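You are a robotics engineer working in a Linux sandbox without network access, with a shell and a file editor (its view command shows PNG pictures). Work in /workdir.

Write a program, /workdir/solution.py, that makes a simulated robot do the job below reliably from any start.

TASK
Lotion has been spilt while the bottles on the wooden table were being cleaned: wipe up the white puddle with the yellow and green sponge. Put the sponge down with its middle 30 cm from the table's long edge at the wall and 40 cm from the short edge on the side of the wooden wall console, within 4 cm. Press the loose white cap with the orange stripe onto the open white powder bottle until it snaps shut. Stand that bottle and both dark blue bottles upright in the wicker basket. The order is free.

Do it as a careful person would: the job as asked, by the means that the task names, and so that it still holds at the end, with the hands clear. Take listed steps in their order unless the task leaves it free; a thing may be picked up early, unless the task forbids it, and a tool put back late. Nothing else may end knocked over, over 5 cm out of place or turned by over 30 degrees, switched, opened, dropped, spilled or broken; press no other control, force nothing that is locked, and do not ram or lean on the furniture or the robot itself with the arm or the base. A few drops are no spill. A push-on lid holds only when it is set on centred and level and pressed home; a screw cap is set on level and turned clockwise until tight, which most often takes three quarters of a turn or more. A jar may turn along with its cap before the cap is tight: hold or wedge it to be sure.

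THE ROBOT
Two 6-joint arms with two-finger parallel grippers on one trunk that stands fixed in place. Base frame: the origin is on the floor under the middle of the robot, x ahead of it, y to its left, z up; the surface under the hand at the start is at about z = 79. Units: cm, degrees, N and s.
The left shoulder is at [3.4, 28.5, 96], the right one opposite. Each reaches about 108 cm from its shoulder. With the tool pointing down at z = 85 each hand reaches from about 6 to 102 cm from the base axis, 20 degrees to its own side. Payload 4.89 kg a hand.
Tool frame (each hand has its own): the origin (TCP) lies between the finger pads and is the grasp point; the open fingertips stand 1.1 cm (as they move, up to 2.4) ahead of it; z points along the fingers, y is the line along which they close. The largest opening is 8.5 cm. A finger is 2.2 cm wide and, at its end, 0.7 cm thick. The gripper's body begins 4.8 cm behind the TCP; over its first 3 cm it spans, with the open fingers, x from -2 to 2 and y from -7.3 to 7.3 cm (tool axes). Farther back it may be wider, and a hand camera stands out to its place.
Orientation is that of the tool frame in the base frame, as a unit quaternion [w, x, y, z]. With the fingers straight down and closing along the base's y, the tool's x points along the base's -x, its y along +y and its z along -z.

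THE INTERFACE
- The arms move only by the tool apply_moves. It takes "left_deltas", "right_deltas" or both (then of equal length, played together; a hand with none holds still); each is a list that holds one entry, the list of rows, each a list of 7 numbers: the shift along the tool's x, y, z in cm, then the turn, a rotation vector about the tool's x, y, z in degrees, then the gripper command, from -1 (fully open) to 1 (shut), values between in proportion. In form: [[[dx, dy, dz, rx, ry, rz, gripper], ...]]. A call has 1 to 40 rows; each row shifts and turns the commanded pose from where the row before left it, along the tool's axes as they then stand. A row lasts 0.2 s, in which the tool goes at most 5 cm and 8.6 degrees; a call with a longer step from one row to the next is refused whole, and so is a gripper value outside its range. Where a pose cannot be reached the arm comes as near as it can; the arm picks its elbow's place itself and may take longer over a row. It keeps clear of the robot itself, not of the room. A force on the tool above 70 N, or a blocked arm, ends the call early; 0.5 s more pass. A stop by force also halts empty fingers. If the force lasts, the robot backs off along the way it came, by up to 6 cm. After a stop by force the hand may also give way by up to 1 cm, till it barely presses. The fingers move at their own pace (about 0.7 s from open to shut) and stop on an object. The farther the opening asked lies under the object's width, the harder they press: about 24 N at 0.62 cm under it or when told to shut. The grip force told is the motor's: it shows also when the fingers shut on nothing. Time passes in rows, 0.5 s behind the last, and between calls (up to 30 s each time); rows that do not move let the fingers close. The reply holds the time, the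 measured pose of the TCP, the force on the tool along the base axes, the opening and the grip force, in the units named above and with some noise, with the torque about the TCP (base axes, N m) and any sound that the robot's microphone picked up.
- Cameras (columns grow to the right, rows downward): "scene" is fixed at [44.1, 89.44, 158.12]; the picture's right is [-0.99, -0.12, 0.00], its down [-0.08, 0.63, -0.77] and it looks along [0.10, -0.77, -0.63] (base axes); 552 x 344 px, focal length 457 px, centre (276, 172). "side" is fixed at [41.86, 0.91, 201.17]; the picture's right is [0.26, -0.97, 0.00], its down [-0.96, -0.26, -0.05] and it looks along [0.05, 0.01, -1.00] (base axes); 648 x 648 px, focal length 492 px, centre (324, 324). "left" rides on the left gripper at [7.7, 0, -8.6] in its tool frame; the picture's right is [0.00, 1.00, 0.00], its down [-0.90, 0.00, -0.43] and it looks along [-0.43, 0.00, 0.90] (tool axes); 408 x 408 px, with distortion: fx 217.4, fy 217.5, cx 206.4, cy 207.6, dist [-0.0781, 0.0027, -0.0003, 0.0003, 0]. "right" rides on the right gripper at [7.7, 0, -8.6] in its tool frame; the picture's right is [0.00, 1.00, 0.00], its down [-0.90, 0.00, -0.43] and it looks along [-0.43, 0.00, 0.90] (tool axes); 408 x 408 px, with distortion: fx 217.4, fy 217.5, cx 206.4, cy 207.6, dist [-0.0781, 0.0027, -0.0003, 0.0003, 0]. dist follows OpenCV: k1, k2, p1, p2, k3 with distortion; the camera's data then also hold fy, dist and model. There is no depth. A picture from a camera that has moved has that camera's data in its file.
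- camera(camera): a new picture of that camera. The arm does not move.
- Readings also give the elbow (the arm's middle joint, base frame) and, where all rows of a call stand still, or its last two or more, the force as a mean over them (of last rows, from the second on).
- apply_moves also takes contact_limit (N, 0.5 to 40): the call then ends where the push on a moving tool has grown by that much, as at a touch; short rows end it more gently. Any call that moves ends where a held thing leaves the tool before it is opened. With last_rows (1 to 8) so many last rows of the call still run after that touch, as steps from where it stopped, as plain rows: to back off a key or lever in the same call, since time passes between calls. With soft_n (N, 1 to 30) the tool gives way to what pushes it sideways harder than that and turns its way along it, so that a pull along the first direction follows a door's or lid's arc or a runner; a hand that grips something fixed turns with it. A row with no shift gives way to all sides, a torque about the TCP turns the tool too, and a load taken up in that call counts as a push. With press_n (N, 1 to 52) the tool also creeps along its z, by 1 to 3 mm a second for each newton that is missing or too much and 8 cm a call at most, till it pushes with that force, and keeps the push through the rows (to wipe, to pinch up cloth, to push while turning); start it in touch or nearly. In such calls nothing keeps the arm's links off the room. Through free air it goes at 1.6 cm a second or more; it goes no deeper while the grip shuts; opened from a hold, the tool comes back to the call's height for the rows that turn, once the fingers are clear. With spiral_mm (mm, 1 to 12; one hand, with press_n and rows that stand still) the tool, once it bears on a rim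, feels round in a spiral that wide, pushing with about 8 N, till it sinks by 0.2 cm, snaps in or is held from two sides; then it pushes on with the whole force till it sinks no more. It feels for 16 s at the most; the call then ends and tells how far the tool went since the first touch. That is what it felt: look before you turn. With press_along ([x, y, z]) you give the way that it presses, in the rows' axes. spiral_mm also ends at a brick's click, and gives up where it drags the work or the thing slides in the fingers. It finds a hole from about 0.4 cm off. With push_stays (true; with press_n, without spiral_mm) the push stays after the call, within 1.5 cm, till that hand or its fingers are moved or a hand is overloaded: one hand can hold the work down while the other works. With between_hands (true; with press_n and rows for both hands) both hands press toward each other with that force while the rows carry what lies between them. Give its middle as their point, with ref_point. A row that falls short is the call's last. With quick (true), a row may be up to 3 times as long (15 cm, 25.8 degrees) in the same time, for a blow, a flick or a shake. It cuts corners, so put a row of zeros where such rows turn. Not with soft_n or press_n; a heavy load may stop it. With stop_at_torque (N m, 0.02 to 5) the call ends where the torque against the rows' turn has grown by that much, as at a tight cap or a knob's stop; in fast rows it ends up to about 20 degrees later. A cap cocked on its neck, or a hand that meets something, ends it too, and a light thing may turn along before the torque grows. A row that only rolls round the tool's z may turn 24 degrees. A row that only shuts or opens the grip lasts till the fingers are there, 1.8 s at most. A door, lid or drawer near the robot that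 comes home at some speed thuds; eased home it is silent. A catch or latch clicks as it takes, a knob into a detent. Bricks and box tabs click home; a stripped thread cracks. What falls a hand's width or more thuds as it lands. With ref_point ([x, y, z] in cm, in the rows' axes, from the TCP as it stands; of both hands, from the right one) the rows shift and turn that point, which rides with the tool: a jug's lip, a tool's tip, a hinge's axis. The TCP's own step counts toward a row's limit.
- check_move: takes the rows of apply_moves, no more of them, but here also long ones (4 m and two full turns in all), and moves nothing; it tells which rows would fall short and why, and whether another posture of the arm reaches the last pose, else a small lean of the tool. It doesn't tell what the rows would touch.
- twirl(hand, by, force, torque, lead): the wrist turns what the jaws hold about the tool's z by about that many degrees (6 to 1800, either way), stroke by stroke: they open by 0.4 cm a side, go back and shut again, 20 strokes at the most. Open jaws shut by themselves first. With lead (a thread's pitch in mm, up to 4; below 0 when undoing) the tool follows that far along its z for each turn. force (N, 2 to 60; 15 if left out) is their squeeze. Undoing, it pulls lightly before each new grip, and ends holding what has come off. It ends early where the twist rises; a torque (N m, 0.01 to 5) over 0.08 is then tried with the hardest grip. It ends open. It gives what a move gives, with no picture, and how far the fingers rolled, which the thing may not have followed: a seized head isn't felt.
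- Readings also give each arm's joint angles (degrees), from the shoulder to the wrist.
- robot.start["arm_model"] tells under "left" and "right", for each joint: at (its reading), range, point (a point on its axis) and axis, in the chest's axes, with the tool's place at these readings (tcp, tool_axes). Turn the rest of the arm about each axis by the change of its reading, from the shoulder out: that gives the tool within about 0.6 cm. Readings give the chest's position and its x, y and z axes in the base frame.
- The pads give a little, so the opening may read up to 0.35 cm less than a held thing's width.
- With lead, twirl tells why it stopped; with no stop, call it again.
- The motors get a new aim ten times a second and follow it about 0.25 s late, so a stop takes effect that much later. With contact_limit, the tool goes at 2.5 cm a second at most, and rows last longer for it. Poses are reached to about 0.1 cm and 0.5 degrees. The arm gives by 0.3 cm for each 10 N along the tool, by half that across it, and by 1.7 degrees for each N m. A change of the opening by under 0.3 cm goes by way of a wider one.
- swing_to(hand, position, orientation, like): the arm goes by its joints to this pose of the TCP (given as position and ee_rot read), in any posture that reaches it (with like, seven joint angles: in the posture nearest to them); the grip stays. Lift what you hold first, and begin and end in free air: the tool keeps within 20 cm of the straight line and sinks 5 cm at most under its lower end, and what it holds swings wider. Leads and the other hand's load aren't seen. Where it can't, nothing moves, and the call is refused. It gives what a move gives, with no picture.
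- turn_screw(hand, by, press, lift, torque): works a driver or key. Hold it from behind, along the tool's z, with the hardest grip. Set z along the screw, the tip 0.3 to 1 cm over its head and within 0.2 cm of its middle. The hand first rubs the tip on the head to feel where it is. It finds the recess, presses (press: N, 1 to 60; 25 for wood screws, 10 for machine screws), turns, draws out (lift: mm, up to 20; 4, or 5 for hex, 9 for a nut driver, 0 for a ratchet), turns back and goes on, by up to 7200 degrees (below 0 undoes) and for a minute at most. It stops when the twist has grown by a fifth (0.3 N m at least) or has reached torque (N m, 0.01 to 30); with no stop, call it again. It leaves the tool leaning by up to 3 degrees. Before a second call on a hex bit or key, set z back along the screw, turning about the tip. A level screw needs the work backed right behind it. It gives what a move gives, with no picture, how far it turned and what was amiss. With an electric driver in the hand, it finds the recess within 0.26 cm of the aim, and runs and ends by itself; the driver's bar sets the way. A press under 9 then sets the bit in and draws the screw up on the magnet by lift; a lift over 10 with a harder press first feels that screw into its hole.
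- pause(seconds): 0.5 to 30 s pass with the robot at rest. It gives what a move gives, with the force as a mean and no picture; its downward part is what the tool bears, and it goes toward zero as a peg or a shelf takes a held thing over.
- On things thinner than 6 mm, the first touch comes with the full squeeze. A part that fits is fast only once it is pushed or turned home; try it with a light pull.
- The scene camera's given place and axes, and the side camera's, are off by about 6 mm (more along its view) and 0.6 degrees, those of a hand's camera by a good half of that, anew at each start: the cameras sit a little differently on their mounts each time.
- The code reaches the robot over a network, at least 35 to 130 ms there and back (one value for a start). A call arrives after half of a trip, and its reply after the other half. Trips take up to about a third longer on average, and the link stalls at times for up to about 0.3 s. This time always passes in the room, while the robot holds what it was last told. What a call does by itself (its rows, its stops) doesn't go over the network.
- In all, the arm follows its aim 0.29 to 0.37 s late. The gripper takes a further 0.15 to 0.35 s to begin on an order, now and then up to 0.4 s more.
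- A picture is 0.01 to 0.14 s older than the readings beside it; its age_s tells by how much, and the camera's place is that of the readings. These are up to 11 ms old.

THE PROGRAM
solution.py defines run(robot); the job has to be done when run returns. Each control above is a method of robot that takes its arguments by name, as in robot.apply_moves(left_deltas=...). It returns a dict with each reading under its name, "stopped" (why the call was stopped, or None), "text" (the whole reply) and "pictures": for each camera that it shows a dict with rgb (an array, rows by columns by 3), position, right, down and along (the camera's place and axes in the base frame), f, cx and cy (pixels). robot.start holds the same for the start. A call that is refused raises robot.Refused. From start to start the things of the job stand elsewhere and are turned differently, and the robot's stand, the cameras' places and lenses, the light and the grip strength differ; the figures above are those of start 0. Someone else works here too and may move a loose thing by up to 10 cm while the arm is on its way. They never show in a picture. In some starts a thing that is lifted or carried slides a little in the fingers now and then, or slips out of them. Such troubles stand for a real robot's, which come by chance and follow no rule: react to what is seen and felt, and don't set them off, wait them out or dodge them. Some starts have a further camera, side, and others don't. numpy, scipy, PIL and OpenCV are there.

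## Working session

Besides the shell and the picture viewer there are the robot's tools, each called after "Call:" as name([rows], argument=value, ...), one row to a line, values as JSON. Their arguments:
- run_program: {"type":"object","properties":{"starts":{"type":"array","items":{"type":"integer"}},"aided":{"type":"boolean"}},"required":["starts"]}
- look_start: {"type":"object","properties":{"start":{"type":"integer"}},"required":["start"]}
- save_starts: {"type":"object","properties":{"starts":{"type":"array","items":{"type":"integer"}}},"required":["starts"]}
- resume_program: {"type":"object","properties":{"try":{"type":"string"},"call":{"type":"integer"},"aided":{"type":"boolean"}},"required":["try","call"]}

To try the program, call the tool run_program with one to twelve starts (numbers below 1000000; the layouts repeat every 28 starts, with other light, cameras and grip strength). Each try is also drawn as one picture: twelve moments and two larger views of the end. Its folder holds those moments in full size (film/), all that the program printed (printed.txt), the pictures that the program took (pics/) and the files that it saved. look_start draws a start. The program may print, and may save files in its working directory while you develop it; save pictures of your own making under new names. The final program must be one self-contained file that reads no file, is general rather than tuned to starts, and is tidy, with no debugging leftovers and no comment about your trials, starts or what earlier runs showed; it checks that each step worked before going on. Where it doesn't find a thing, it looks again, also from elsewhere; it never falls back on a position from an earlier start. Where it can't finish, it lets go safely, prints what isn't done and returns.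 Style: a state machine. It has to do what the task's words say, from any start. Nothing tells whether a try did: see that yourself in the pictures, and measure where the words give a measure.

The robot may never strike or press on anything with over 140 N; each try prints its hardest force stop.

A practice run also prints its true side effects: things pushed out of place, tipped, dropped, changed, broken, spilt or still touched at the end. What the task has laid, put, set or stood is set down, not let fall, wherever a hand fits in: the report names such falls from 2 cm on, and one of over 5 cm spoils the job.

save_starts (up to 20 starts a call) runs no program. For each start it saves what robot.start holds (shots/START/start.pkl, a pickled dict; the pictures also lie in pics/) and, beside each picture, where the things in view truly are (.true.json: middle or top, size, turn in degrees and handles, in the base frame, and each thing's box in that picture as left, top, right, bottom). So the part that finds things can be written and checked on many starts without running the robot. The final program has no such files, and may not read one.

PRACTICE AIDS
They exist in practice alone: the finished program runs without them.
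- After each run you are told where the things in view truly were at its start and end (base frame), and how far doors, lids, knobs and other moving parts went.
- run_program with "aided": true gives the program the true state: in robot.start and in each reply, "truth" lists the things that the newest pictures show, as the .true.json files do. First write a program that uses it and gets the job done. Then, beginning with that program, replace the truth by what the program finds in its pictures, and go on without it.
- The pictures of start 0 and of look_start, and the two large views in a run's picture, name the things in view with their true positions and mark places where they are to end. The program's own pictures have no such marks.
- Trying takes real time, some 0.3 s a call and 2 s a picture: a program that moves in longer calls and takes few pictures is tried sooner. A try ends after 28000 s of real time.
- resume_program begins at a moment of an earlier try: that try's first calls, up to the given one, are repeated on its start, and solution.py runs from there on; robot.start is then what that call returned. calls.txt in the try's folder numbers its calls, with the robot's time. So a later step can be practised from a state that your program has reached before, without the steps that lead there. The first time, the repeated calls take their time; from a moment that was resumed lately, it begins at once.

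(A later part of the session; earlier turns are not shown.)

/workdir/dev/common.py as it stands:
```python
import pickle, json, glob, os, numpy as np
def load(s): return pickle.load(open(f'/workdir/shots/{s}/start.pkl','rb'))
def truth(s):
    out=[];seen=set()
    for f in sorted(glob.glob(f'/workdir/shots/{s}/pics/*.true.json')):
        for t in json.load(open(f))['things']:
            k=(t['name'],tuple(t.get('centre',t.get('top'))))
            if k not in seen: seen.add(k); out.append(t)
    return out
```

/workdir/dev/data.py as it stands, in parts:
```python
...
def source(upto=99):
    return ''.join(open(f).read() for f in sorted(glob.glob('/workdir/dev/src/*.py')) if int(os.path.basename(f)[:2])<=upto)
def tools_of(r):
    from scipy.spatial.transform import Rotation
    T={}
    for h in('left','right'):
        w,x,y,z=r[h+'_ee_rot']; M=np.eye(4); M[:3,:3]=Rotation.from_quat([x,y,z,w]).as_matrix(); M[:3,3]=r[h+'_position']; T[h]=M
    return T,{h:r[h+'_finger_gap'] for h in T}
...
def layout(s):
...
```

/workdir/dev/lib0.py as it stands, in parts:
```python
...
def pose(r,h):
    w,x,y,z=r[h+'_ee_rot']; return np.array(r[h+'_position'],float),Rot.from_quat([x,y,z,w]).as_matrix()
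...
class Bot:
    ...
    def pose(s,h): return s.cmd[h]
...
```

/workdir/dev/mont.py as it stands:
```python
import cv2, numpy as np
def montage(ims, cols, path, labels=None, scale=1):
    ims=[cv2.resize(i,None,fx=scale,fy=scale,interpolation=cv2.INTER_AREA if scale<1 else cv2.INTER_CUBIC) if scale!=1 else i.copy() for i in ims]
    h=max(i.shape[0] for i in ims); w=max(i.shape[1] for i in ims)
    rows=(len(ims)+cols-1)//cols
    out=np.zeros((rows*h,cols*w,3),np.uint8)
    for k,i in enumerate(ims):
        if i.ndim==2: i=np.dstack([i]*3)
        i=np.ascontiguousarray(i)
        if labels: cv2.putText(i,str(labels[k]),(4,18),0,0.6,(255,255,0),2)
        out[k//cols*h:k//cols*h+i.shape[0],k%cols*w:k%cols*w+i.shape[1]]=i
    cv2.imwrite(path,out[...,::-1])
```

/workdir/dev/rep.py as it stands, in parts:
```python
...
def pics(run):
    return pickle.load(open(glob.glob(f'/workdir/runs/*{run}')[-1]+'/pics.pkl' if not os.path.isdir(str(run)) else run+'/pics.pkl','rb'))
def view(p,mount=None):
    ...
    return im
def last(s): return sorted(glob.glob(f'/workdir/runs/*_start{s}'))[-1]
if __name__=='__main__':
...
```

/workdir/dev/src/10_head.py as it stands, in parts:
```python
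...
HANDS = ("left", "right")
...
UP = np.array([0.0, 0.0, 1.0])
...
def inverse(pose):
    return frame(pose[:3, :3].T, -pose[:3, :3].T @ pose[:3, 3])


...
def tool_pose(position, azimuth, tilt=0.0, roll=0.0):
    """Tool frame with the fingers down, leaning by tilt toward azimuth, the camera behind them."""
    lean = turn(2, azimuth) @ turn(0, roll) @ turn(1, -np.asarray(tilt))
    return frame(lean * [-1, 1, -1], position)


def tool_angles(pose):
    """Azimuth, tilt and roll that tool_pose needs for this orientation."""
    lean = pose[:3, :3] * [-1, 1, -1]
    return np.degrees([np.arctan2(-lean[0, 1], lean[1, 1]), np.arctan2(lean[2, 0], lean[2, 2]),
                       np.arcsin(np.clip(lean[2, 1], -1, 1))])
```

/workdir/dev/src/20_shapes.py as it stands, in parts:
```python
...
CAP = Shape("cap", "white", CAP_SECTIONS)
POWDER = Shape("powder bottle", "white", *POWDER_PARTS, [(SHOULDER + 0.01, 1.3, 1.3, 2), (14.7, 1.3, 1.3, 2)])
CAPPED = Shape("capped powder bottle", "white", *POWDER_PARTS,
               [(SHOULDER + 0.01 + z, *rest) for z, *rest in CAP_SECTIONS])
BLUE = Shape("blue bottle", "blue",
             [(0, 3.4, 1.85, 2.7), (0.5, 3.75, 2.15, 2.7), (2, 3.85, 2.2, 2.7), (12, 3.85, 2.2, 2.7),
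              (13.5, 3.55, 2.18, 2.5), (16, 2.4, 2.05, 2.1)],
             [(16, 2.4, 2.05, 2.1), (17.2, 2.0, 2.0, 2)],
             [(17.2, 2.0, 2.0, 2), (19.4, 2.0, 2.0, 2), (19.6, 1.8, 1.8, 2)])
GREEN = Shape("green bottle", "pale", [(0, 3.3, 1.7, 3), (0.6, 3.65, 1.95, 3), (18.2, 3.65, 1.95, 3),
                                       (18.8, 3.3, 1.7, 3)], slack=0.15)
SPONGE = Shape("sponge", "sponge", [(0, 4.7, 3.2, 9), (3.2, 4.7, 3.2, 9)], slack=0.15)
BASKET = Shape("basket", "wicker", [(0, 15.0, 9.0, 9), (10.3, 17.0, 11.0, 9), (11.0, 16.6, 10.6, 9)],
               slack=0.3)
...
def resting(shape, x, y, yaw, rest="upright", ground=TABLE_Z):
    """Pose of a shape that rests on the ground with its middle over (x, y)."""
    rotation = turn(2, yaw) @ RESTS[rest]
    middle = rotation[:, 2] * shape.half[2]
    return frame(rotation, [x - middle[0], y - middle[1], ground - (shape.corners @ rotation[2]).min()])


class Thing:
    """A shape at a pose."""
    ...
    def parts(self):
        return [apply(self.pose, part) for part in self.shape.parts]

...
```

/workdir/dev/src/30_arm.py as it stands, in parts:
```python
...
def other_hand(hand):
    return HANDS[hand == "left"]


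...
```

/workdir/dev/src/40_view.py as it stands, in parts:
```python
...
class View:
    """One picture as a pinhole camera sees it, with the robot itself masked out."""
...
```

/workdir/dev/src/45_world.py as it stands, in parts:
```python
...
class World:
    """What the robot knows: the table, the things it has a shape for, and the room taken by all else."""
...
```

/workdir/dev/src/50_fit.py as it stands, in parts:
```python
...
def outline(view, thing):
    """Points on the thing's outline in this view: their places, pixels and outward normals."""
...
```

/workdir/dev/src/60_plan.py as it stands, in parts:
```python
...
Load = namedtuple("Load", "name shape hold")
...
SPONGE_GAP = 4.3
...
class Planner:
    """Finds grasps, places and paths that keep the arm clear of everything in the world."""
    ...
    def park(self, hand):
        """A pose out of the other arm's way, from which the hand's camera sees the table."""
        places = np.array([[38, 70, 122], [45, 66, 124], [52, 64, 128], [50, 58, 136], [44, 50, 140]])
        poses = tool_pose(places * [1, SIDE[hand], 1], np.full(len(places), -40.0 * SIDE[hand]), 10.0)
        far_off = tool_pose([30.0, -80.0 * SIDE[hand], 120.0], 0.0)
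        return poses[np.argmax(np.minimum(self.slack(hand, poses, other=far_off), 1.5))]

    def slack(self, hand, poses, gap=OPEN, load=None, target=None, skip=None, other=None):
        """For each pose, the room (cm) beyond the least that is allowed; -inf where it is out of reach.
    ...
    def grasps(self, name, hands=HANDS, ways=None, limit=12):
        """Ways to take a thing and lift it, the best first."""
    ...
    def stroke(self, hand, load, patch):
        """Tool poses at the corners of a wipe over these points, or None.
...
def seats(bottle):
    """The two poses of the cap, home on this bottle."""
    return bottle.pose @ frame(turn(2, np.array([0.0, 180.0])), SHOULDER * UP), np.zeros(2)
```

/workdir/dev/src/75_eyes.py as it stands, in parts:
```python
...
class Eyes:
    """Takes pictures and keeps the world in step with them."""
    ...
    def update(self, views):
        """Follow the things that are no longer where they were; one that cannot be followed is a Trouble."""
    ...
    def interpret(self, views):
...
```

View /workdir/dev/m1.png

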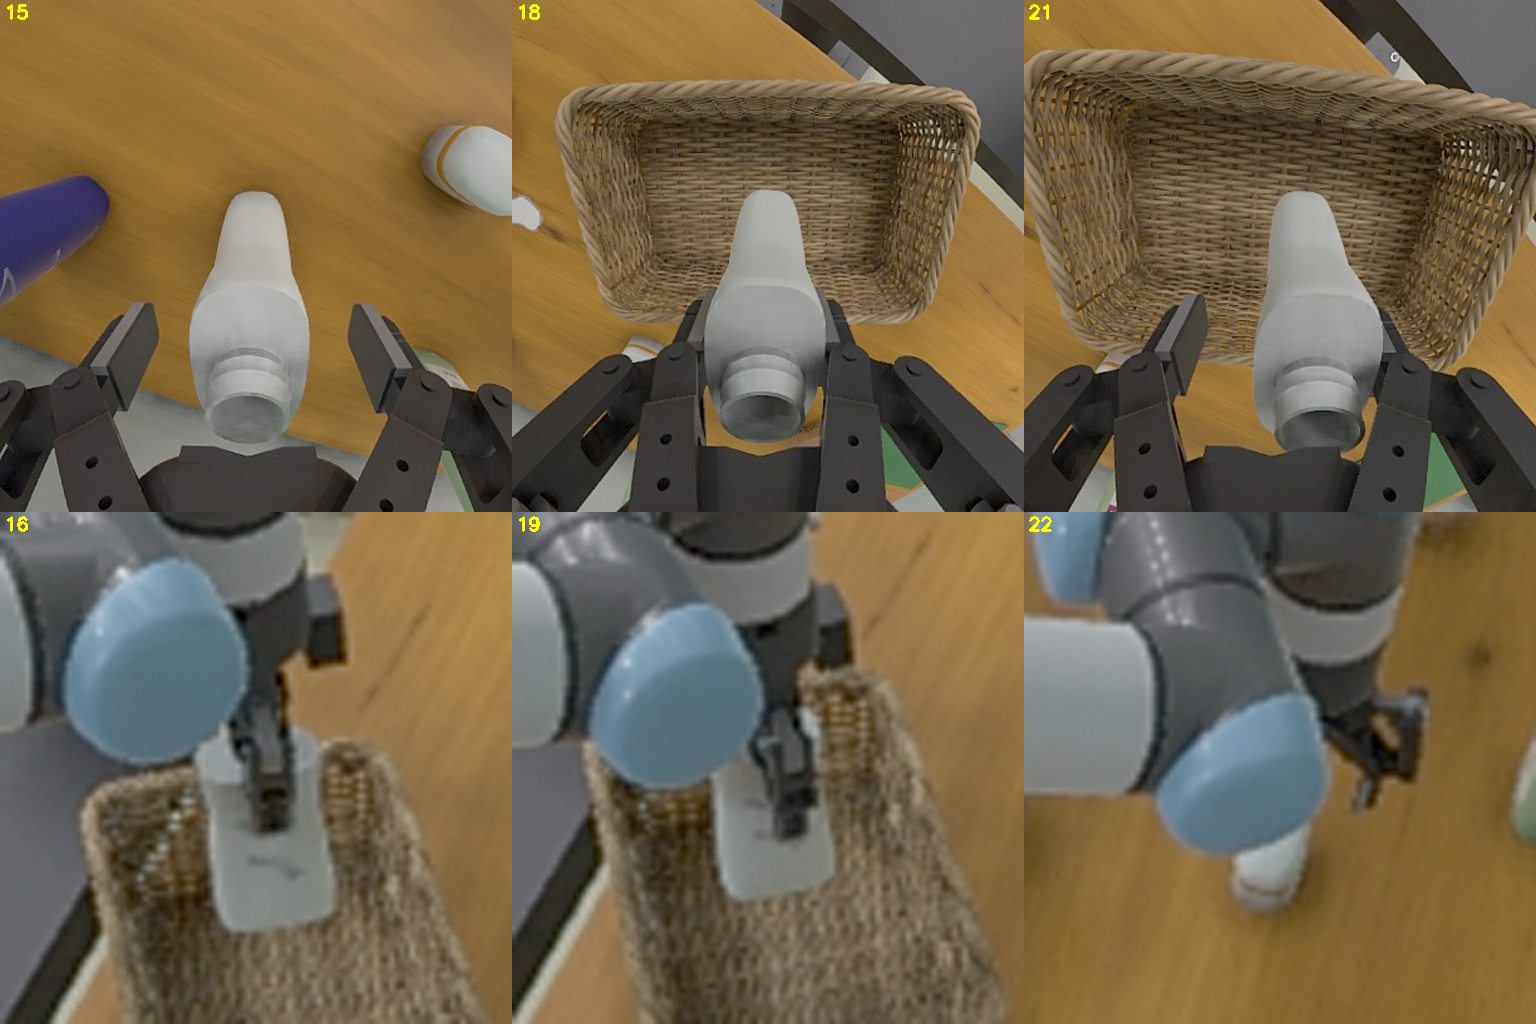

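```bash
cd /workdir; for d in runs/01[012]_*; do echo -n "$d "; awk '/plan powder bottle/{p=$0} /== put powder/{f=1; print p} f&&/gap/{print "   ", $0} f&&/powder bottle \[/{n++; if(n==2){print; exit}}' $d/log.txt | sed -E 's/stopped in.*//; s/ +/ /g' | awk 'NR==1{print; next} /gap/{match($0,/F \[[^]]*\]/); f=substr($0,RSTART,RLENGTH); match($0,/gap [0-9.]+ [0-9.]+/); printf "%s %s | ", f, substr($0,RSTART+4,RLENGTH-4); next}{print ""; print}'; done | cut -c1-330
```

```text
runs/010_start100  plan powder bottle put left 0.0 [34.0, -0.0, 0.0] 4.1
F [-0.1, 0.7, -2.1] 3.96 40.2 | F [0.1, 0.0, -2.2] 3.96 40.6 | F [-1.2, 0.4, -1.9] 3.96 40.3 | F [0.0, -0.3, -2.7] 3.96 40.2 | F [0.2, 0.0, -0.61] 6.59 0.2 | F [-0.6, 0.7, -0.7] 6.59 0.0 | 
 powder bottle [47.3, 23.1, 87.1] yaw 126 lean 0.0 err [-0.1, -0.02, 0.05] yaw -1 truetilt 0
runs/010_start101  plan powder bottle put right 0.0 [18.0, -0.0, 0.0] 4.1
F [0.8, 0.5, -2.0] 3.99 21.0 | F [0.9, 0.3, -1.2] 3.99 21.8 | F [-0.2, 1.6, -1.5] 3.99 21.3 | F [-0.5, 0.3, -1.0] 3.99 21.5 | F [0.22, -0.07, -0.39] 6.62 0.0 | F [-0.5, -0.5, 0.1] 6.62 0.1 | 
 powder bottle [36.2, 18.7, 87.2] yaw -165 lean 0.0 err [0.04, 0.06, 0.05] yaw 1 truetilt 0
runs/010_start102  plan powder bottle put left 0.1 [-49.0, -0.0, 0.0] 4.1
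F [0.0, -0.4, -1.2] 3.99 22.4 | F [0.7, 0.2, -1.7] 3.99 22.1 | F [-0.2, -0.5, -1.7] 3.99 22.2 | F [-0.5, -0.1, -2.3] 3.99 22.3 | F [-0.04, 0.0, -0.54] 6.61 0.0 | F [0.2, -0.7, 0.0] 6.61 0.0 | 
 powder bottle [48.4, 22.7, 87.1] yaw 150 lean 0.0 err [-0.1, 0.03, 0.05] yaw 1 truetilt 0
runs/010_start103  plan powder bottle put left 0.7 [-28.0, 30.0, 0.0] 4.1
F [0.5, -0.4, -1.3] 3.99 30.8 | F [-0.6, -0.6, -1.4] 3.99 30.0 | F [0.8, 0.4, -1.6] 3.99 30.3 | F [-0.1, -0.4, 0.5] 3.99 30.9 | F [-0.23, 0.05, -0.09] 6.63 0.1 | F [0.5, -0.8, 0.0] 6.63 0.0 | 
 powder bottle [50.9, 38.5, 87.1] yaw -96 lean 0.0 err [0.03, -0.2, 0.05] yaw -1 truetilt 0
runs/011_start100  plan powder bottle put left 0.0 [34.0, -0.0, 0.0] 4.1
F [0.0, -0.7, -2.0] 3.98 40.3 | F [-0.2, 0.7, -2.2] 3.98 40.4 | F [-0.2, 0.8, -2.8] 3.98 40.3 | F [-1.0, -0.6, -2.6] 3.98 40.5 | F [-0.26, 0.12, -0.3] 6.58 0.0 | F [-0.1, -0.2, -0.1] 6.58 0.1 | 
 powder bottle [45.7, 22.2, 87.2] yaw -57 lean 0.0 err [-0.07, -0.09, 0.05] yaw 1 truetilt 0
runs/011_start104  plan powder bottle put right 0.4 [22.0, 15.0, 0.0] 4.1
F [-0.2, 1.0, -1.5] 4.0 23.1 | F [-0.5, -0.6, -1.4] 4.0 23.5 | F [-0.4, 0.3, -2.3] 4.0 23.3 | F [-0.5, -0.2, -2.4] 4.0 23.0 | F [0.17, 0.02, -0.52] 6.64 0.0 | F [0.5, -0.9, -0.8] 6.64 0.0 | 
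 powder bottle [41.8, 26.0, 87.1] yaw 7 lean 0.0 err [0.23, 0.0, 0.05] yaw -0 truetilt 0
runs/011_start105  plan powder bottle put left 0.0 [-21.0, -0.0, 0.0] 4.1
F [0.3, -1.0, -1.4] 4.03 34.4 | F [-0.3, 0.4, -1.4] 4.03 34.4 | F [0.2, 0.5, -2.7] 4.03 34.4 | F [0.7, 0.5, -2.3] 4.03 34.6 | F [-0.1, 0.03, -0.17] 6.61 0.0 | F [-1.0, -0.4, -0.1] 6.61 0.0 | 
 powder bottle [47.8, 27.3, 87.2] yaw 130 lean 0.0 err [0.04, 0.03, 0.05] yaw 0 truetilt 0
runs/011_start106  plan powder bottle put left 1.5 [19.0, 30.0, 0.0] 4.1
F [-0.9, -0.2, -1.2] 4.02 28.4 | F [0.5, -1.1, -1.1] 4.02 28.0 | F [0.4, 0.3, -1.9] 4.02 28.8 | F [-0.1, 0.2, -0.5] 4.02 28.6 | F [0.11, -0.01, -0.26] 6.65 0.0 | F [0.4, -0.2, -0.7] 6.65 0.0 | 
 powder bottle [41.8, 32.0, 87.2] yaw 66 lean 0.0 err [0.01, 0.05, 0.05] yaw -1 truetilt 0
runs/012_start107  plan powder bottle put left 0.0 [18.0, -0.0, 0.0] 4.1
F [0.7, 0.4, -1.8] 4.01 31.3 | F [0.5, 0.4, -1.4] 4.01 31.5 | F [-0.4, -0.4, -1.5] 4.01 31.0 | F [0.6, -0.3, -2.1] 4.01 31.7 | F [-0.01, -0.05, -0.46] 6.61 0.1 | F [0.9, -0.6, -0.2] 6.61 0.0 | 
 powder bottle [33.5, 56.4, 87.2] yaw 176 lean 0.0 err [-0.1, -0.07, 0.05] yaw 0 truetilt 0
runs/012_start108  plan powder bottle put right 0.0 [26.0, -0.0, 0.0] 4.1
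F [-0.1, 0.1, -1.6] 3.94 33.7 | F [0.0, -0.8, -1.9] 3.87 33.2 | F [-1.0, 0.4, -1.4] 3.87 33.3 | F [0.1, 0.9, -0.7] 3.87 32.6 | F [-0.07, -0.08, -1.8] 6.51 0.1 | F [0.0, 0.5, -2.0] 6.51 0.0 | 
 powder bottle [34.5, 10.6, 87.2] yaw -150 lean 0.0 err [-0.28, -0.19, -7.45] yaw -6 truetilt 1
runs/012_start109  plan powder bottle put left 5.5 [-33.0, 30.0, 0.0] 7.0
F [-0.6, 0.1, -2.3] 6.93 30.1 | F [-0.1, 0.2, -1.7] 6.93 30.1 | F [-0.1, -0.3, -2.1] 6.93 29.6 | F [1.1, 0.7, 1.7] 6.93 29.9 | F [-0.16, -0.03, 0.07] 8.52 0.0 | F [-0.2, -0.2, 0.3] 8.52 0.1 | 
 powder bottle [52.2, 34.5, 87.1] yaw -36 lean 0.0 err [-0.13, -0.04, 0.05] yaw 1 truetilt 0
runs/012_start110  plan powder bottle put left 8.1 [-148.0, -40.0, 0.0] 7.0
F [0.8, -0.6, -2.5] 6.91 43.0 | F [0.0, 0.2, -1.4] 6.91 43.0 | F [0.3, 0.2, -1.1] 6.91 42.7 | F [0.1, 0.4, -2.2] 6.91 42.6 | F [-1.8, -0.5, 1.5] 6.83 42.2 | F [-0.13, -0.05, 0.04] 8.5 0.1 | F [-0.6, -0.1, -0.1] 8.5 0.1 | 
 powder bottle [58.4, 34.9, 87.1] yaw 108 lean 0.0 err [-0.18, -0.02, 0.05] yaw -0 truetilt 0
runs/012_start111  plan powder bottle put right 0.1 [-28.0, -0.0, 0.0] 4.1
F [0.4, 0.2, -1.5] 3.89 36.0 | F [0.2, -0.4, -1.7] 3.89 35.9 | F [-0.7, 0.0, -1.1] 3.89 35.7 | F [-0.4, -0.1, -2.0] 3.89 36.0 | F [0.09, 0.05, -1.78] 6.52 0.1 | F [-0.4, -0.5, -2.0] 6.52 0.0 | 
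 powder bottle [39.3, 16.0, 87.1] yaw 94 lean 0.0 err [-0.06, -0.22, -7.45] yaw 2 truetilt 1
runs/012_start112  plan powder bottle put left 1.0 [23.0, 15.0, 0.0] 4.1
F [-0.5, -1.0, -1.7] 4.0 24.9 | F [0.4, 0.2, -1.8] 4.0 24.0 | F [0.4, 0.2, -1.2] 4.0 24.8 | F [-0.2, 0.1, -1.5] 4.0 24.2 | F [-0.2, 0.06, -0.32] 6.63 0.1 | F [1.0, -0.3, 0.3] 6.63 0.1 | 
 powder bottle [47.9, 21.9, 87.1] yaw 28 lean 0.0 err [0.03, 0.14, 0.05] yaw 0 truetilt 0
runs/012_start113  plan powder bottle put left 2.8 [-71.0, 15.0, 0.0] 7.0
F [-0.5, -0.1, -1.1] 6.94 34.6 | F [-0.1, -0.9, -0.9] 6.94 34.7 | F [0.2, -0.6, -1.9] 6.94 35.0 | F [-0.2, 0.4, -2.5] 6.94 34.5 | F [-0.06, 0.07, -0.78] 8.52 0.1 | F [0.4, 1.2, -0.3] 8.52 0.0 | 
 powder bottle [45.9, 11.9, 87.1] yaw 77 lean 0.0 err [-0.03, 0.02, 0.05] yaw 0 truetilt 0
runs/012_start114  plan powder bottle put right 0.2 [-65.0, -0.0, 0.0] 4.1
F [0.8, -0.3, -1.9] 4.02 35.6 | F [-0.5, 0.1, -1.1] 4.02 35.4 | F [-0.2, 0.5, -1.8] 4.02 35.1 | F [0.2, 0.3, -1.9] 4.02 35.0 | F [0.06, -0.16, -0.71] 6.6 0.1 | F [-1.1, 0.2, -0.1] 6.6 0.0 | 
 powder bottle [39.9, 12.7, 87.1] yaw -112 lean 0.0 err [-0.05, -0.03, 0.05] yaw -2 truetilt 0
runs/012_start115  plan powder bottle put left 0.1 [26.0, 15.0, 0.0] 4.1
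F [0.5, 0.1, -1.5] 3.99 21.0 | F [0.8, 0.7, -2.4] 3.99 21.2 | F [0.0, 0.1, -1.9] 3.99 21.3 | F [-0.5, -0.7, -1.8] 3.99 20.9 | F [0.06, 0.05, -0.18] 6.61 0.1 | F [0.7, 0.2, 1.0] 6.61 0.0 | 
 powder bottle [35.8, 34.5, 87.1] yaw 138 lean 0.0 err [0.0, 0.06, 0.05] yaw -2 truetilt 0
runs/012_start116  plan powder bottle put right 0.5 [-2.0, 30.0, 0.0] 4.1
F [-0.2, -0.2, -1.7] 4.0 30.3 | F [-0.3, 0.4, -2.1] 4.0 30.8 | F [0.0, -1.0, -2.3] 4.0 30.2 | F [-0.8, 0.3, -2.6] 4.0 30.4 | F [0.04, -0.08, -0.44] 6.65 0.0 | F [0.0, 0.1, -0.6] 6.65 0.0 | 
 powder bottle [46.6, 10.4, 87.1] yaw 80 lean 0.0 err [-0.08, -0.11, 0.05] yaw 3 truetilt 0
runs/012_start117 runs/012_start118  plan powder bottle put right 3.2 [81.0, 30.0, 0.0] 7.0
F [0.9, -0.8, -0.9] 6.91 36.2 | F [-0.9, 0.3, -2.3] 6.91 36.0 | F [0.0, 0.9, -1.6] 6.91 35.4 | F [1.4, 0.9, 1.8] 6.91 35.9 | F [0.21, -0.21, 0.17] 8.51 0.1 | F [-0.6, 0.3, 0.6] 8.51 0.1 | 
 powder bottle [47.3, 31.3, 87.1] yaw -65 lean 0.0 err [0.05, 0.07, 0.05] yaw -1 truetilt 0
```

```bash
cd /workdir; grep -v -E "^[0-9]+ (pic|[0-9.]+ [lr] )" runs/012_start116/log.txt | cut -c1-200 | head -60; echo ------; grep -v -E "^[0-9]+ (pic|[0-9.]+ [lr] )" runs/012_start117/log.txt | cut -c1-200 | head -14;  echo ------; grep -v -E "^[0-9]+ (pic|[0-9.]+ [lr] )" runs/012_start114/log.txt | cut -c1-200 | awk '/plan sponge/{f=1} f' | head -20
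```

```text
== survey 
    basket [46.6, 10.4, 84.5] yaw 13 lean 0.0 err [-0.04, -0.08, 0.0] yaw 1 truetilt 0
    blue bottle [87.3, -22.2, 88.8] yaw 48 lean 0.0 err [-0.04, -0.02, 0.0] yaw 1 truetilt 0
    other blue bottle [102.0, 6.3, 88.8] yaw 89 lean 0.0 err [-0.07, -0.05, 0.0] yaw -1 truetilt 0
    green bottle [88.5, 18.3, 88.4] yaw 90 lean 0.0 
    powder bottle [99.9, -11.1, 86.4] yaw -2 lean 0.0 err [-0.04, -0.05, 0.05] yaw -1 truetilt 0
    cap [72.0, 7.0, 81.0] yaw 90 lean 0.0 
    sponge [41.4, -25.9, 80.6] yaw 147 lean 0.0 err [-0.07, -0.11, 0.0] yaw 0 truetilt None
    table [64.25, 10.25] spill 592 ['scene', 'side'] {'left': [-0.2, -0.0, -0.5, 0.1, 0.1, 0.2], 'right': [0.2, 0.0, -0.2, 0.2, -0.1, 0.1]}
   plan powder bottle put right 0.5 [-2.0, 30.0, 0.0] 4.1
== take powder bottle
    powder bottle [99.7, -11.1, 86.4] yaw 0 lean 0.0 err [-0.15, -0.04, 0.05] yaw 1 truetilt 0
== put powder bottle
    load Rating(share=np.float64(0.8125), count=91)
    powder bottle [46.3, 10.5, 99.8] yaw 96 lean 2.5 err [-0.22, 0.01, -0.09] yaw 10 truetilt 0
    powder bottle [46.6, 10.4, 87.1] yaw 80 lean 0.0 err [-0.08, -0.11, 0.05] yaw 3 truetilt 0
   plan blue bottle put right 0.1 [15.0, -0.0, 0.0] 4.1
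== take blue bottle
    blue bottle [86.6, -22.5, 88.8] yaw 37 lean 0.0 err [-0.68, -0.25, 0.0] yaw -10 truetilt 0
== put blue bottle
    load Rating(share=np.float64(0.528), count=120)
    blue bottle [37.3, 9.0, 102.3] yaw 112 lean 0.9 err [-0.12, -0.03, 0.0] yaw -0 truetilt 0
    blue bottle [37.1, 8.3, 89.6] yaw 102 lean 0.0 err [-0.08, -0.01, -0.0] yaw -1 truetilt 0
   plan other blue bottle put left 1.9 [-1.0, 45.0, 0.0] 4.0
== take other blue bottle
    other blue bottle [102.1, 6.3, 88.8] yaw 89 lean 0.0 err [-0.04, -0.08, 0.0] yaw -1 truetilt 0
== put other blue bottle
    load Rating(share=np.float64(0.6373626373626373), count=177)
    other blue bottle [56.0, 12.4, 101.8] yaw 89 lean 0.6 err [0.06, -0.05, 0.12] yaw -0 truetilt 1
    other blue bottle [55.1, 12.7, 89.6] yaw 94 lean 0.0 err [-1.13, 0.03, 0.0] yaw 6 truetilt 0
   plan sponge wipe right 0.2 [-33.0, -0.0, 0.0] 6.4
== take sponge
    sponge [41.3, -25.8, 80.6] yaw 147 lean 0.0 err [-0.16, -0.04, 0.0] yaw 0 truetilt None
== wipe sponge
    traces 266 [49.7, -14.9, 79.0]
    traces 49 [46.0, -6.9, 79.0]
    traces 48 [46.1, -6.8, 79.0]
    traces 58 [46.2, -7.0, 79.0]
    traces 54 [46.1, -6.9, 79.0]
    traces 62 [46.3, -7.2, 79.0]
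    load Rating(share=np.float64(0.726027397260274), count=68)
    sponge [74.3, -24.8, 84.0] yaw -166 lean 3.3 err [-0.16, -0.14, -0.14] yaw 0 truetilt None
    sponge [74.4, -24.8, 80.6] yaw -165 lean 0.0 err [-0.05, -0.09, 0.0] yaw 0 truetilt None
   plan sponge wipe right 0.5 [15.0, -0.0, 0.0] 6.4
== take sponge
    sponge [74.3, -24.8, 80.6] yaw -165 lean 0.0 err [-0.1, -0.1, 0.0] yaw 0 truetilt None
== wipe sponge
    traces 82 [48.6, -7.0, 79.0]
    traces 82 [47.6, -7.5, 79.0]
    traces 95 [48.9, -7.0, 79.0]
    traces 78 [48.7, -6.9, 79.0]
    traces 64 [46.3, -7.1, 79.0]
    traces 40 [45.9, -7.0, 79.0]
    load Rating(share=np.float64(0.7101449275362319), count=64)
    sponge [74.5, -25.0, 83.9] yaw 151 lean 7.9 err [-0.11, -0.01, -0.33] yaw 0 truetilt None
    sponge [74.2, -24.8, 80.6] yaw 151 lean 0.0 err [-0.07, -0.15, 0.0] yaw 0 truetilt None
   plan sponge wipe right 0.6 [-29.0, -0.0, 0.0] 6.4
== take sponge
    sponge [74.2, -24.8, 80.6] yaw 150 lean 0.0 err [-0.11, -0.12, 0.0] yaw 0 truetilt None
== wipe sponge
------
== survey 
    basket [45.8, 17.2, 84.5] yaw 63 lean 0.0 err [-0.0, -0.08, 0.0] yaw 0 truetilt 0
    blue bottle [75.2, 1.2, 88.8] yaw 7 lean 0.0 err [-0.02, -0.01, 0.0] yaw 1 truetilt 0
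    other blue bottle [94.5, -33.6, 88.8] yaw 159 lean 0.0 err [-0.01, -0.02, 0.0] yaw -0 truetilt 0
    green bottle [96.3, 6.5, 88.4] yaw 101 lean 0.0 
    powder bottle MISSING
    cap [72.1, 12.0, 81.0] yaw 90 lean 0.0 
    sponge [40.3, -17.7, 80.6] yaw 172 lean 0.0 err [0.01, -0.06, 0.0] yaw 0 truetilt None
    table [64.75, 15.25] spill 588 ['scene', 'side'] {'left': [-0.0, -0.2, -0.6, 0.1, 0.0, 0.2], 'right': [0.1, -0.2, -0.7, 0.3, -0.1, -0.1]}
== survey 
    basket [45.8, 17.2, 84.5] yaw 63 lean 0.0 err [-0.0, -0.08, 0.0] yaw 0 truetilt 0
    blue bottle [75.2, 1.2, 88.8] yaw 7 lean 0.0 err [-0.02, -0.01, 0.0] yaw 1 truetilt 0
    other blue bottle [94.5, -33.6, 88.8] yaw 159 lean 0.0 err [-0.01, -0.02, 0.0] yaw -0 truetilt 0
    green bottle [96.3, 6.5, 88.4] yaw 101 lean 0.0 
------
   plan sponge wipe right 0.3 [-17.0, -0.0, 0.0] 6.4
== take sponge
    sponge [30.5, -13.6, 80.6] yaw 162 lean 0.0 err [-0.06, 0.06, 0.0] yaw 0 truetilt None
== wipe sponge
    traces 656 [54.9, -17.2, 79.0]
    traces 647 [55.0, -17.1, 79.0]
    traces 650 [55.0, -17.1, 79.0]
    traces 650 [54.9, -17.1, 79.0]
    traces 671 [54.7, -17.5, 79.0]
    traces 649 [55.0, -17.1, 79.0]
    load Rating(share=np.float64(0.8571428571428571), count=58)
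    sponge [69.5, -25.0, 83.9] yaw 180 lean 2.1 err [-0.07, 0.03, 0.01] yaw 0 truetilt None
    sponge [69.8, -24.9, 80.6] yaw -179 lean 0.0 err [0.08, 0.11, 0.0] yaw 0 truetilt None
   plan sponge wipe right 0.2 [1.0, -0.0, 0.0] 6.4
== take sponge
    sponge [69.9, -24.9, 80.6] yaw -179 lean 0.0 err [0.16, 0.09, 0.0] yaw 0 truetilt None
== wipe sponge
    traces 689 [54.8, -16.5, 79.0]
    traces 708 [54.7, -16.1, 79.0]
    traces 709 [54.8, -16.1, 79.0]
```

```bash
cd /workdir/dev; cat data.py t_plan.py t_why.py
```

```text
import sys,glob,pickle,json,numpy as np,cv2,os
sys.path.insert(0,'/workdir/dev')
from common import load,truth
from mont import montage
def source(upto=99):
    return ''.join(open(f).read() for f in sorted(glob.glob('/workdir/dev/src/*.py')) if int(os.path.basename(f)[:2])<=upto)
def tools_of(r):
    from scipy.spatial.transform import Rotation
    T={}
    for h in('left','right'):
        w,x,y,z=r[h+'_ee_rot']; M=np.eye(4); M[:3,:3]=Rotation.from_quat([x,y,z,w]).as_matrix(); M[:3,3]=r[h+'_position']; T[h]=M
    return T,{h:r[h+'_finger_gap'] for h in T}
GREENS={}
def layout(s):
    "true things of a layout as (kind,x,y,yaw)"
    s%=28; T=truth(s)+(truth(s+28) if s<12 else [])
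    f='/workdir/dev/extra.json'
    if os.path.exists(f): T+=json.load(open(f)).get(str(s),[])
    out={}; tab=[t for t in T if t['name']=='wooden table'][0]['top']
    for t in T:
        k={7.7:'blue',7.4:'green',7.3:'powder',34.0:'basket'}.get(t.get('size',[0])[0])
        if t['name']=='flip lid': k='green'; t=dict(t,yaw=-90)
        if t['name']=='sponge':
            c=np.array(t['corners'])[:,:2]; e=np.roll(c,1,0)-c; e=e[np.argmax(np.hypot(*e.T))]; k='sponge'; t=dict(t,yaw=np.degrees(np.arctan2(e[1],e[0])))
        if k: out[k,round(t['centre'][0]),round(t['centre'][1])]=(k,*t['centre'][:2],t['yaw'])
    return list(out.values())+[('cap',tab[0]+7,tab[1]-3,-90)],tab
from data import *
import time
exec(source(60))
CL=pickle.load(open('clutter59.pkl','rb'))
def world(s,rng=None):
    L,tab=layout(s); W=World(); W.table=Table(frame(np.eye(3),tab)); W.clutter=CL[0]; W.clutter_origin=CL[1]+tab
    nb=0
    for k,x,y,yaw in L:
        if k=='blue': nb+=1
        sh={'blue':BLUE,'green':GREEN,'powder':POWDER,'basket':BASKET,'sponge':SPONGE,'cap':CAP}[k]
        W.things[k+(str(nb) if k=='blue' else '')]=Thing(sh,resting(sh,x,y,yaw))
    return W
def transfer(P,W,name):
    t=W.things[name]; best=None
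    for g in P.grasps(name):
        if best and g.cost>best[0]: break
        load=Load(name,t.shape,inverse(g.pose)@t.pose)
        for p in P.placings(g.hand,load,g.width,basket_spots(W,name),1):
            if best is None or g.cost+p.cost<best[0]: best=(g.cost+p.cost,g,p,load)
    return best
if __name__=='__main__':
  for s in (map(int,sys.argv[1:]) if sys.argv[1:] else range(28)):
    W=world(s); P=Planner(W,{}); P.tools.update({h:P.park(h) for h in HANDS}); t0=time.time(); out=f'{s}:'
    far=lambda n:-min(np.hypot(*(W.things[n].middle-arm_base(h))[:2]) for h in HANDS)
    for n in ['powder']+sorted([k for k in W.things if k.startswith('blue')],key=far):
        b=transfer(P,W,n)
        if b is None: out+=f' {n} NONE({len(P.grasps(n))} {np.round(W.things[n].middle[:2])});'; del W.things[n]; continue
        c,g,p,load=b
        r1=P.route(g.hand,backed(g.pose,APPROACH)); r2=P.route(g.hand,raised(p.pose,HOVER),g.width,load,start=raised(g.pose,1))
        W.things[n]=Thing(CAPPED if n=='powder' else BLUE,p.pose@load.hold)
        out+=f' {n[0]} {g.hand[0]} c{g.cost:.1f}+{p.cost:.1f} t{tool_angles(g.pose)[1]:.0f} w{g.width} {None if r1 is None else len(r1)} {None if r2 is None else len(r2)};'
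    print(out,round(time.time()-t0,1),flush=True)
import t_plan
from t_plan import *
src=source(60).replace("        out[good] = np.min([room.min(1) for room in rooms], 0)\n","        out[good] = np.min([room.min(1) for room in rooms], 0); self.rooms=np.array([room.min(1) for room in rooms]).T\n")
exec(src,t_plan.__dict__)
from t_plan import *
for s,n in [(4,'blue1'),(7,'blue2'),(12,'blue2'),(15,'blue2'),(26,'powder'),(27,'blue1')]:
    W=world(s); P=Planner(W,{h:park_pose(h) for h in HANDS}); t=W.things[n]
    print(s,n,W.table.pose[:2,3],{k:(*np.round(v.middle[:2]).astype(int).tolist(),round(v.yaw)) for k,v in W.things.items() if k not in('cap','sponge')})
    G=np.array(grips(t.shape)); poses=t.pose@tool_pose(np.outer(G[:,0],UP),G[:,1],G[:,2])
    for h in HANDS:
        sl=P.slack(h,poses,target=n); good=np.isfinite(sl)
        if good.any():
            for k in np.argsort(-sl[good])[:2]: print('  ',h,good.sum(),G[good][k,1:3],np.round(P.rooms[k],1))
W=world(23); P=Planner(W,{h:park_pose(h) for h in HANDS}); print(P.slack('left',park_pose('left')[None]),P.rooms,W.things['basket'].middle,W.things['basket'].yaw,W.table.pose[:2,3])
```

```bash
cd /workdir/dev; cat > replay.py <<'E'
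"rebuild the world of a run from its first survey"
from data import *
import time
SRC=source(80).replace("        out[good] = np.min([room.min(1) for room in rooms], 0)\n","        out[good] = np.min([room.min(1) for room in rooms], 0); self.rooms=np.array([room.min(1) for room in rooms]).T\n")
exec(SRC)
SH={s.name:s for s in (CAP,POWDER,CAPPED,BLUE,GREEN,SPONGE,BASKET)}
def last(s): return sorted(glob.glob(f'/workdir/runs/*_start{s}'))[-1] if not isinstance(s,str) else '/workdir/runs/'+s
def pics(s): return pickle.load(open(last(s)+'/pics.pkl','rb'))
def things_of(p): return {n:Thing(SH[s],P) for n,(s,P) in p['things'].items()}
def view(p,mount=None):
    p=dict(p,rgb=cv2.imdecode(p['png'],1)); T=things_of(p)
    v=View(p['cam'],p,p['mount'] if mount is None else mount,*tools_of(p['read']),[T[p['load']]] if p['load'] else []); v.things=T; return v
def overlay(v,things=None,gamma=0.7):
    im=(255*(v.rgb/255.)**gamma).astype(np.uint8)
    for t in (things if things is not None else v.things.values()):
        for q in outline(v,t)[1]: cv2.circle(im,(int(q[0]+.5),int(q[1]+.5)),1,(255,0,0),-1)
    return im
PAL=np.array([[0,0,0],[150,100,40],[255,255,255],[0,0,255],[0,160,0],[255,255,0],[170,255,170],[200,150,200],[90,90,90]],np.uint8)
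def show(ims,names=None,n=4,size=448):
    ims=[cv2.resize(i,None,fx=size/max(i.shape),fy=size/max(i.shape),interpolation=cv2.INTER_AREA) for i in ims]
    montage(ims,min(n,len(ims)),'/workdir/dev/m1.png',names or list(range(len(ims))))
def rebuild(s):
    P=pics(s); W=World(); E=Eyes(None,W,None)
    n=next(i for i,p in enumerate(P) if len(p['things'])>2)
    V=[view(p,E.mounts[p['cam']]) for p in P[:n]]
    for p in P[:n]:
        if p['cam'] not in HANDS: W.fixed_cameras[p['cam']]=np.array(p['position'])
    E.interpret(V); return P,W,E,V
E
cat > a1.py <<'E'
from replay import *
P,W,E,V=rebuild(114)
i=next(i for i,p in enumerate(P) if p['load']=='sponge'); W.things.update(things_of(P[i])); W.things.pop('cap',None)
T,G=tools_of(P[i]['read']); pl=Planner(W,T); load=Load('sponge',SPONGE,inverse(T['right'])@W.things['sponge'].pose)
print(np.round(load.hold,2), {k:np.round(v.middle,1) for k,v in W.things.items()})
patch=W.spill; print(patch.mean(0),np.ptp(patch,axis=0))
poses=np.array([resting(SPONGE,*patch.mean(0)[:2],y) for y in range(0,360,30)])@inverse(load.hold)
print(pl.slack('right',poses,SPONGE_GAP,load)); print(np.round(pl.rooms,1))
P,W,E,V=rebuild(116)
i=21; W.things.update(things_of(P[22]))
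pl=Planner(W,tools_of(P[i]['read'])[0]); print({k:np.round(v.middle,1) for k,v in W.things.items()})
g=pl.grasps('cap'); print([(x.hand,round(x.cost,1),np.round(tool_angles(x.pose))) for x in g])
for x in g[:4]:
    load=Load('cap',CAP,inverse(x.pose)@W.things['cap'].pose); poses=seats(W.things['powder bottle'])[0]@inverse(load.hold)
    print(pl.slack(x.hand,poses,4.1,load,'powder bottle',other=pl.park(other_hand(x.hand))),np.round(pl.rooms,1))
E
python a1.py
```

```text
[[ 1.   -0.    0.    0.07]
 [-0.   -1.    0.   -0.01]
 [ 0.   -0.   -1.    2.93]
 [ 0.    0.    0.    1.  ]] {'basket': array([39.9, 12.4, 84.5]), 'blue bottle': array([31.2, 16.6, 89.6]), 'other blue bottle': array([48.6,  8.3, 89.6]), 'green bottle': array([88.5, 25.2, 88.4]), 'powder bottle': array([39.8, 12.7, 88.4]), 'sponge': array([ 53.7, -17. , 106.4])}
[ 54.89366198 -17.0119718   79.        ] [4.60000153 5.80000038 0.        ]
[0.50000019 0.50000019 0.50000019 0.50000019 0.50000019 0.50000019
 0.50000019 0.50000019 0.50000019 0.50000019 0.50000019 0.50000019]
[[ 0.5  7.3  2.9  7.7  2.7  3.  20.4 36.6]
 [ 0.5  7.4  2.9  7.7  2.7  3.  20.4 36.6]
 [ 0.5  7.4  2.9  7.7  2.7  3.  20.4 36.6]
 [ 0.5  4.9  2.9  7.7  2.7  3.  20.4 36.6]
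 [ 0.5  4.7  2.9  7.7  2.7  3.  20.4 36.6]
 [ 0.5  7.   2.9  7.7  2.7  3.  20.4 36.6]
 [ 0.5  7.4  2.9  7.7  2.7  3.  20.4 36.6]
 [ 0.5  7.4  2.9  7.7  2.7  3.  19.5 36.6]
 [ 0.5  7.4  2.9  7.7  2.7  3.  19.3 36.6]
 [ 0.5  7.4  2.9  7.7  2.7  3.  20.4 36.6]
 [ 0.5  7.4  2.9  7.7  2.7  3.  20.4 36.5]
 [ 0.5  7.4  2.9  7.7  2.7  3.  20.4 36.5]]
{'basket': array([46.6, 10.4, 84.5]), 'blue bottle': array([ 86.5, -22.5,  88.8]), 'other blue bottle': array([102. ,   6.3,  88.8]), 'green bottle': array([88.2, 17.5, 88.4]), 'powder bottle': array([46.6, 10.4, 87.1]), 'cap': array([72.,  7., 81.]), 'sponge': array([ 41.4, -25.9,  80.6])}
[('left', np.float64(20.5), array([ 90., -40.,   0.])), ('left', np.float64(23.3), array([-90.,  45.,   0.]))]
[2.32392319 2.32392319] [[ 4.8  7.4 58.2  2.3  6.4 16.5  3.  22.5 28.3]
 [ 4.8  7.4 58.2  2.3  6.4 16.5  3.  11.9 24. ]]
[2.25928124 2.25928124] [[ 4.8  4.3 58.5  2.3  6.4 16.5  3.  22.6 28. ]
 [ 4.8  4.3 58.5  2.3  6.4 16.5  3.  13.9 22.8]]
```

```bash
cd /workdir/dev; cat > a1.py <<'E'
from replay import *
def cl(W):
    h=(W.clutter<0).sum(2); im=np.zeros(h.shape+(3,),np.uint8); im[...,0]=np.clip(h*9,0,255); im[...,1]=(h>0)*80
    im=cv2.resize(im,None,fx=5,fy=5,interpolation=cv2.INTER_NEAREST)
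    for t in W.things.values():
        q=(np.vstack(t.parts())-W.clutter_origin+.5)[:,1::-1]*5; cv2.polylines(im,[cv2.convexHull(q.astype(np.int32))],True,(255,255,255))
    for q in (W.spill-W.clutter_origin+.5)[:,1::-1]*5: im[int(q[1]),int(q[0])]=(0,255,255)
    return im[::-1,::-1].copy()
P,W,E,V=rebuild(114); ims=[cl(W)]
i=next(i for i,p in enumerate(P) if p['load']=='sponge'); W.things.update(things_of(P[i])); W.things.pop('cap',None)
T,G=tools_of(P[i]['read']); pl=Planner(W,T); load=Load('sponge',SPONGE,inverse(T['right'])@W.things['sponge'].pose)
print(pl.stroke('right',load,W.spill) is None, np.round(pl.rooms.min(0),1)); print(T['left'][:3,3])
P,W,E,V=rebuild(116); ims.append(cl(W))
i=21; W.things.update(things_of(P[22]))
pl=Planner(W,tools_of(P[i]['read'])[0])
poses=W.things['cap'].pose@tool_pose(np.outer([3.2,3.2],UP),np.array([0,180.]),0)
for h in HANDS: print(pl.slack(h,poses,target='cap',other=pl.park(other_hand(h))),np.round(pl.rooms,1))
show(ims,size=800)
E
python a1.py
```

```text
True [-2.   2.3  2.9  6.2  2.7  3.  20.2 35.8]
[ 38.05  69.96 122.03]
[-0.46020869 -0.46020869] [[ 3.9 -0.5  8.   8.  20.  34.7]
 [ 3.9 -0.5  8.   8.  19.6 34.7]]
[-0.46020869 -0.46020869] [[ 3.9 -0.5  8.   8.  18.2 31.9]
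 [ 3.9 -0.5  8.   8.  19.6 31.9]]
```

View /workdir/dev/m1.png

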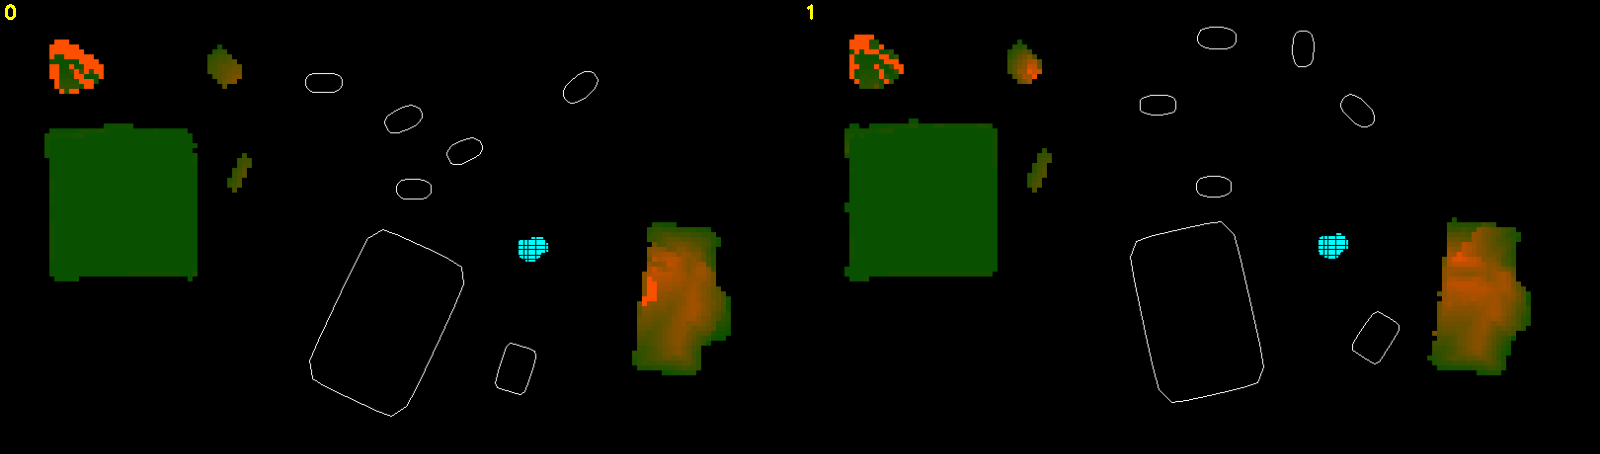

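```bash
cd /workdir/dev; cat > a1.py <<'E'
from replay import *
seen={}
for s in range(40):
    for t in truth(s):
        seen.setdefault((t['name'],tuple(t.get('size',[]))),[]).append(s)
for k,v in seen.items(): print(k,len(v))
for s in range(28):
    L,tab=layout(s); print(s,tab[:2],' '.join(f"{k[:3]}({x:.0f},{y:.0f},{yaw:.0f})" for k,x,y,yaw in L if k!='cap'))
P=pics(114); V=[view(p) for p in P[:12]]
show([overlay(v) for v in V],size=380)
E
python a1.py
```

```text
('sponge', ()) 40
('wooden table', (146.0, 76.0)) 39
('powder bottle', (7.3, 4.2, 14.7)) 40
('wicker basket', (34.0, 22.0, 11.0)) 40
('lotion bottle', (7.7, 4.4, 18.8)) 80
('flip lid', ()) 29
('wet wipe', ()) 61
('lotion bottle', (7.4, 3.9, 17.4)) 13
('wet wipes pack', (29.2, 14.0, 4.4)) 26
('wipes lid', ()) 25
('bottle cap', (4.1, 4.0, 2.2)) 42
('bottle cap', (7.0, 4.1, 4.1)) 22
('nail brush', (9.5, 3.6, 3.4)) 7
('lid', (7.2, 7.2, 1.0)) 1
('face cream jar', (6.4, 6.4, 4.9)) 1
0 [65.0, 10.0] spo(32,-22,81) pow(94,15,23) bas(48,22,133) blu(96,4,50) blu(85,-14,-64) gre(79,25,-90)
1 [70.0, 10.0] spo(40,-26,-89) pow(95,34,20) bas(46,12,-8) blu(99,-4,123) blu(92,-29,-123) gre(94,22,-90)
2 [60.0, 10.0] spo(31,-14,163) pow(75,-3,113) bas(40,12,-25) blu(81,9,-66) blu(88,-27,131) gre(88,25,-90)
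3 [60.0, 15.0] spo(37,7,-116) pow(93,21,26) bas(35,34,101) blu(96,34,-76) blu(95,-15,-161) gre(84,39,-90)
4 [65.0, 10.0] spo(42,-26,-32) pow(100,-11,179) bas(47,10,-168) blu(102,6,-90) blu(87,-22,47) gre(88,18,-90)
5 [65.0, 15.0] spo(40,-18,-8) pow(96,6,100) bas(46,17,-117) blu(75,1,6) blu(94,-34,159) gre(88,19,-90)
6 [65.0, 10.0] spo(39,-14,-130) pow(93,-7,-9) bas(47,31,12) blu(80,-9,-126) blu(87,1,123)
7 [60.0, 10.0] spo(43,-18,-71) pow(80,14,56) bas(40,17,135) blu(91,7,164) blu(97,-29,-60) gre(89,25,-90)
8 [60.0, 15.0] spo(40,-16,87) pow(78,27,-101) bas(41,32,-156) blu(78,-3,-7) blu(89,-24,-32) gre(91,30,-90)
9 [65.0, 15.0] spo(30,-13,90) pow(100,-11,-31) bas(34,16,85) blu(86,-12,58) blu(78,-32,-57) gre(88,24,-90)
10 [65.0, 10.0] spo(33,-24,-179) pow(63,11,-141) bas(38,12,-85) blu(92,10,73) blu(75,-15,73) gre(80,25,-90)
11 [65.0, 10.0] spo(30,-18,147) pow(89,0,167) bas(45,15,106) blu(84,22,-47) blu(90,-11,46) gre(94,25,-90)
12 [60.0, 10.0] spo(37,-28,-103) pow(85,-8,-142) bas(35,0,95) blu(68,-2,-180) blu(96,-14,-105) gre(84,16,-90)
13 [60.0, 10.0] spo(38,-14,2) pow(76,-4,170) bas(38,30,-96) blu(96,1,-85) blu(82,-16,-71) gre(84,22,-90)
14 [60.0, 5.0] spo(35,-23,-112) pow(80,26,-119) bas(47,9,88) blu(91,2,-36) blu(82,-31,99) gre(89,20,-90)
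15 [65.0, 10.0] spo(44,-20,151) pow(85,-8,149) bas(44,32,165) blu(83,6,-58) blu(102,-31,74)
16 [70.0, 10.0] spo(53,-27,-68) pow(86,21,-145) bas(46,22,32) blu(101,12,27) blu(84,-10,54) gre(94,34,-90)
17 [65.0, 10.0] spo(45,-22,156) pow(76,-2,-161) bas(36,19,-76) blu(97,8,43) blu(98,-2,1)
18 [70.0, 15.0] spo(51,-14,-48) pow(90,34,-49) bas(48,23,60) blu(86,9,124) blu(84,-4,13)
19 [70.0, 15.0] spo(55,11,-124) pow(97,4,-29) bas(51,39,9) blu(104,-9,-16) blu(86,16,166)
20 [70.0, 5.0] spo(48,-19,-82) pow(96,-13,22) bas(42,26,-87) blu(93,9,91) blu(91,-28,-147) gre(86,20,-90)
21 [65.0, 10.0] spo(38,-10,-8) pow(76,18,159) bas(48,27,-154) blu(82,5,-143) blu(86,-8,161)
22 [65.0, 15.0] spo(42,-22,-69) pow(83,30,-161) bas(42,32,157) blu(82,17,98) blu(91,-40,151)
23 [60.0, 10.0] spo(36,-4,-39) pow(72,22,18) bas(29,48,90) blu(79,11,70) blu(76,-2,65) gre(84,31,-90)
24 [60.0, 10.0] spo(44,-27,74) pow(79,-4,26) bas(36,10,-57) blu(86,-29,-31) blu(83,-17,155) gre(84,18,-90)
25 [65.0, 15.0] spo(32,-23,-61) pow(101,29,-123) bas(45,29,-141) blu(88,-0,-126) blu(89,-19,-149) gre(82,30,-90)
26 [70.0, 15.0] spo(36,-5,-70) pow(92,21,121) bas(50,33,14) blu(81,22,2) blu(101,12,-92) gre(90,30,-90)
27 [65.0, 5.0] spo(30,-12,-38) pow(86,-12,-28) bas(38,16,-176) blu(102,10,170) blu(87,-37,-135) gre(92,20,-90)
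```

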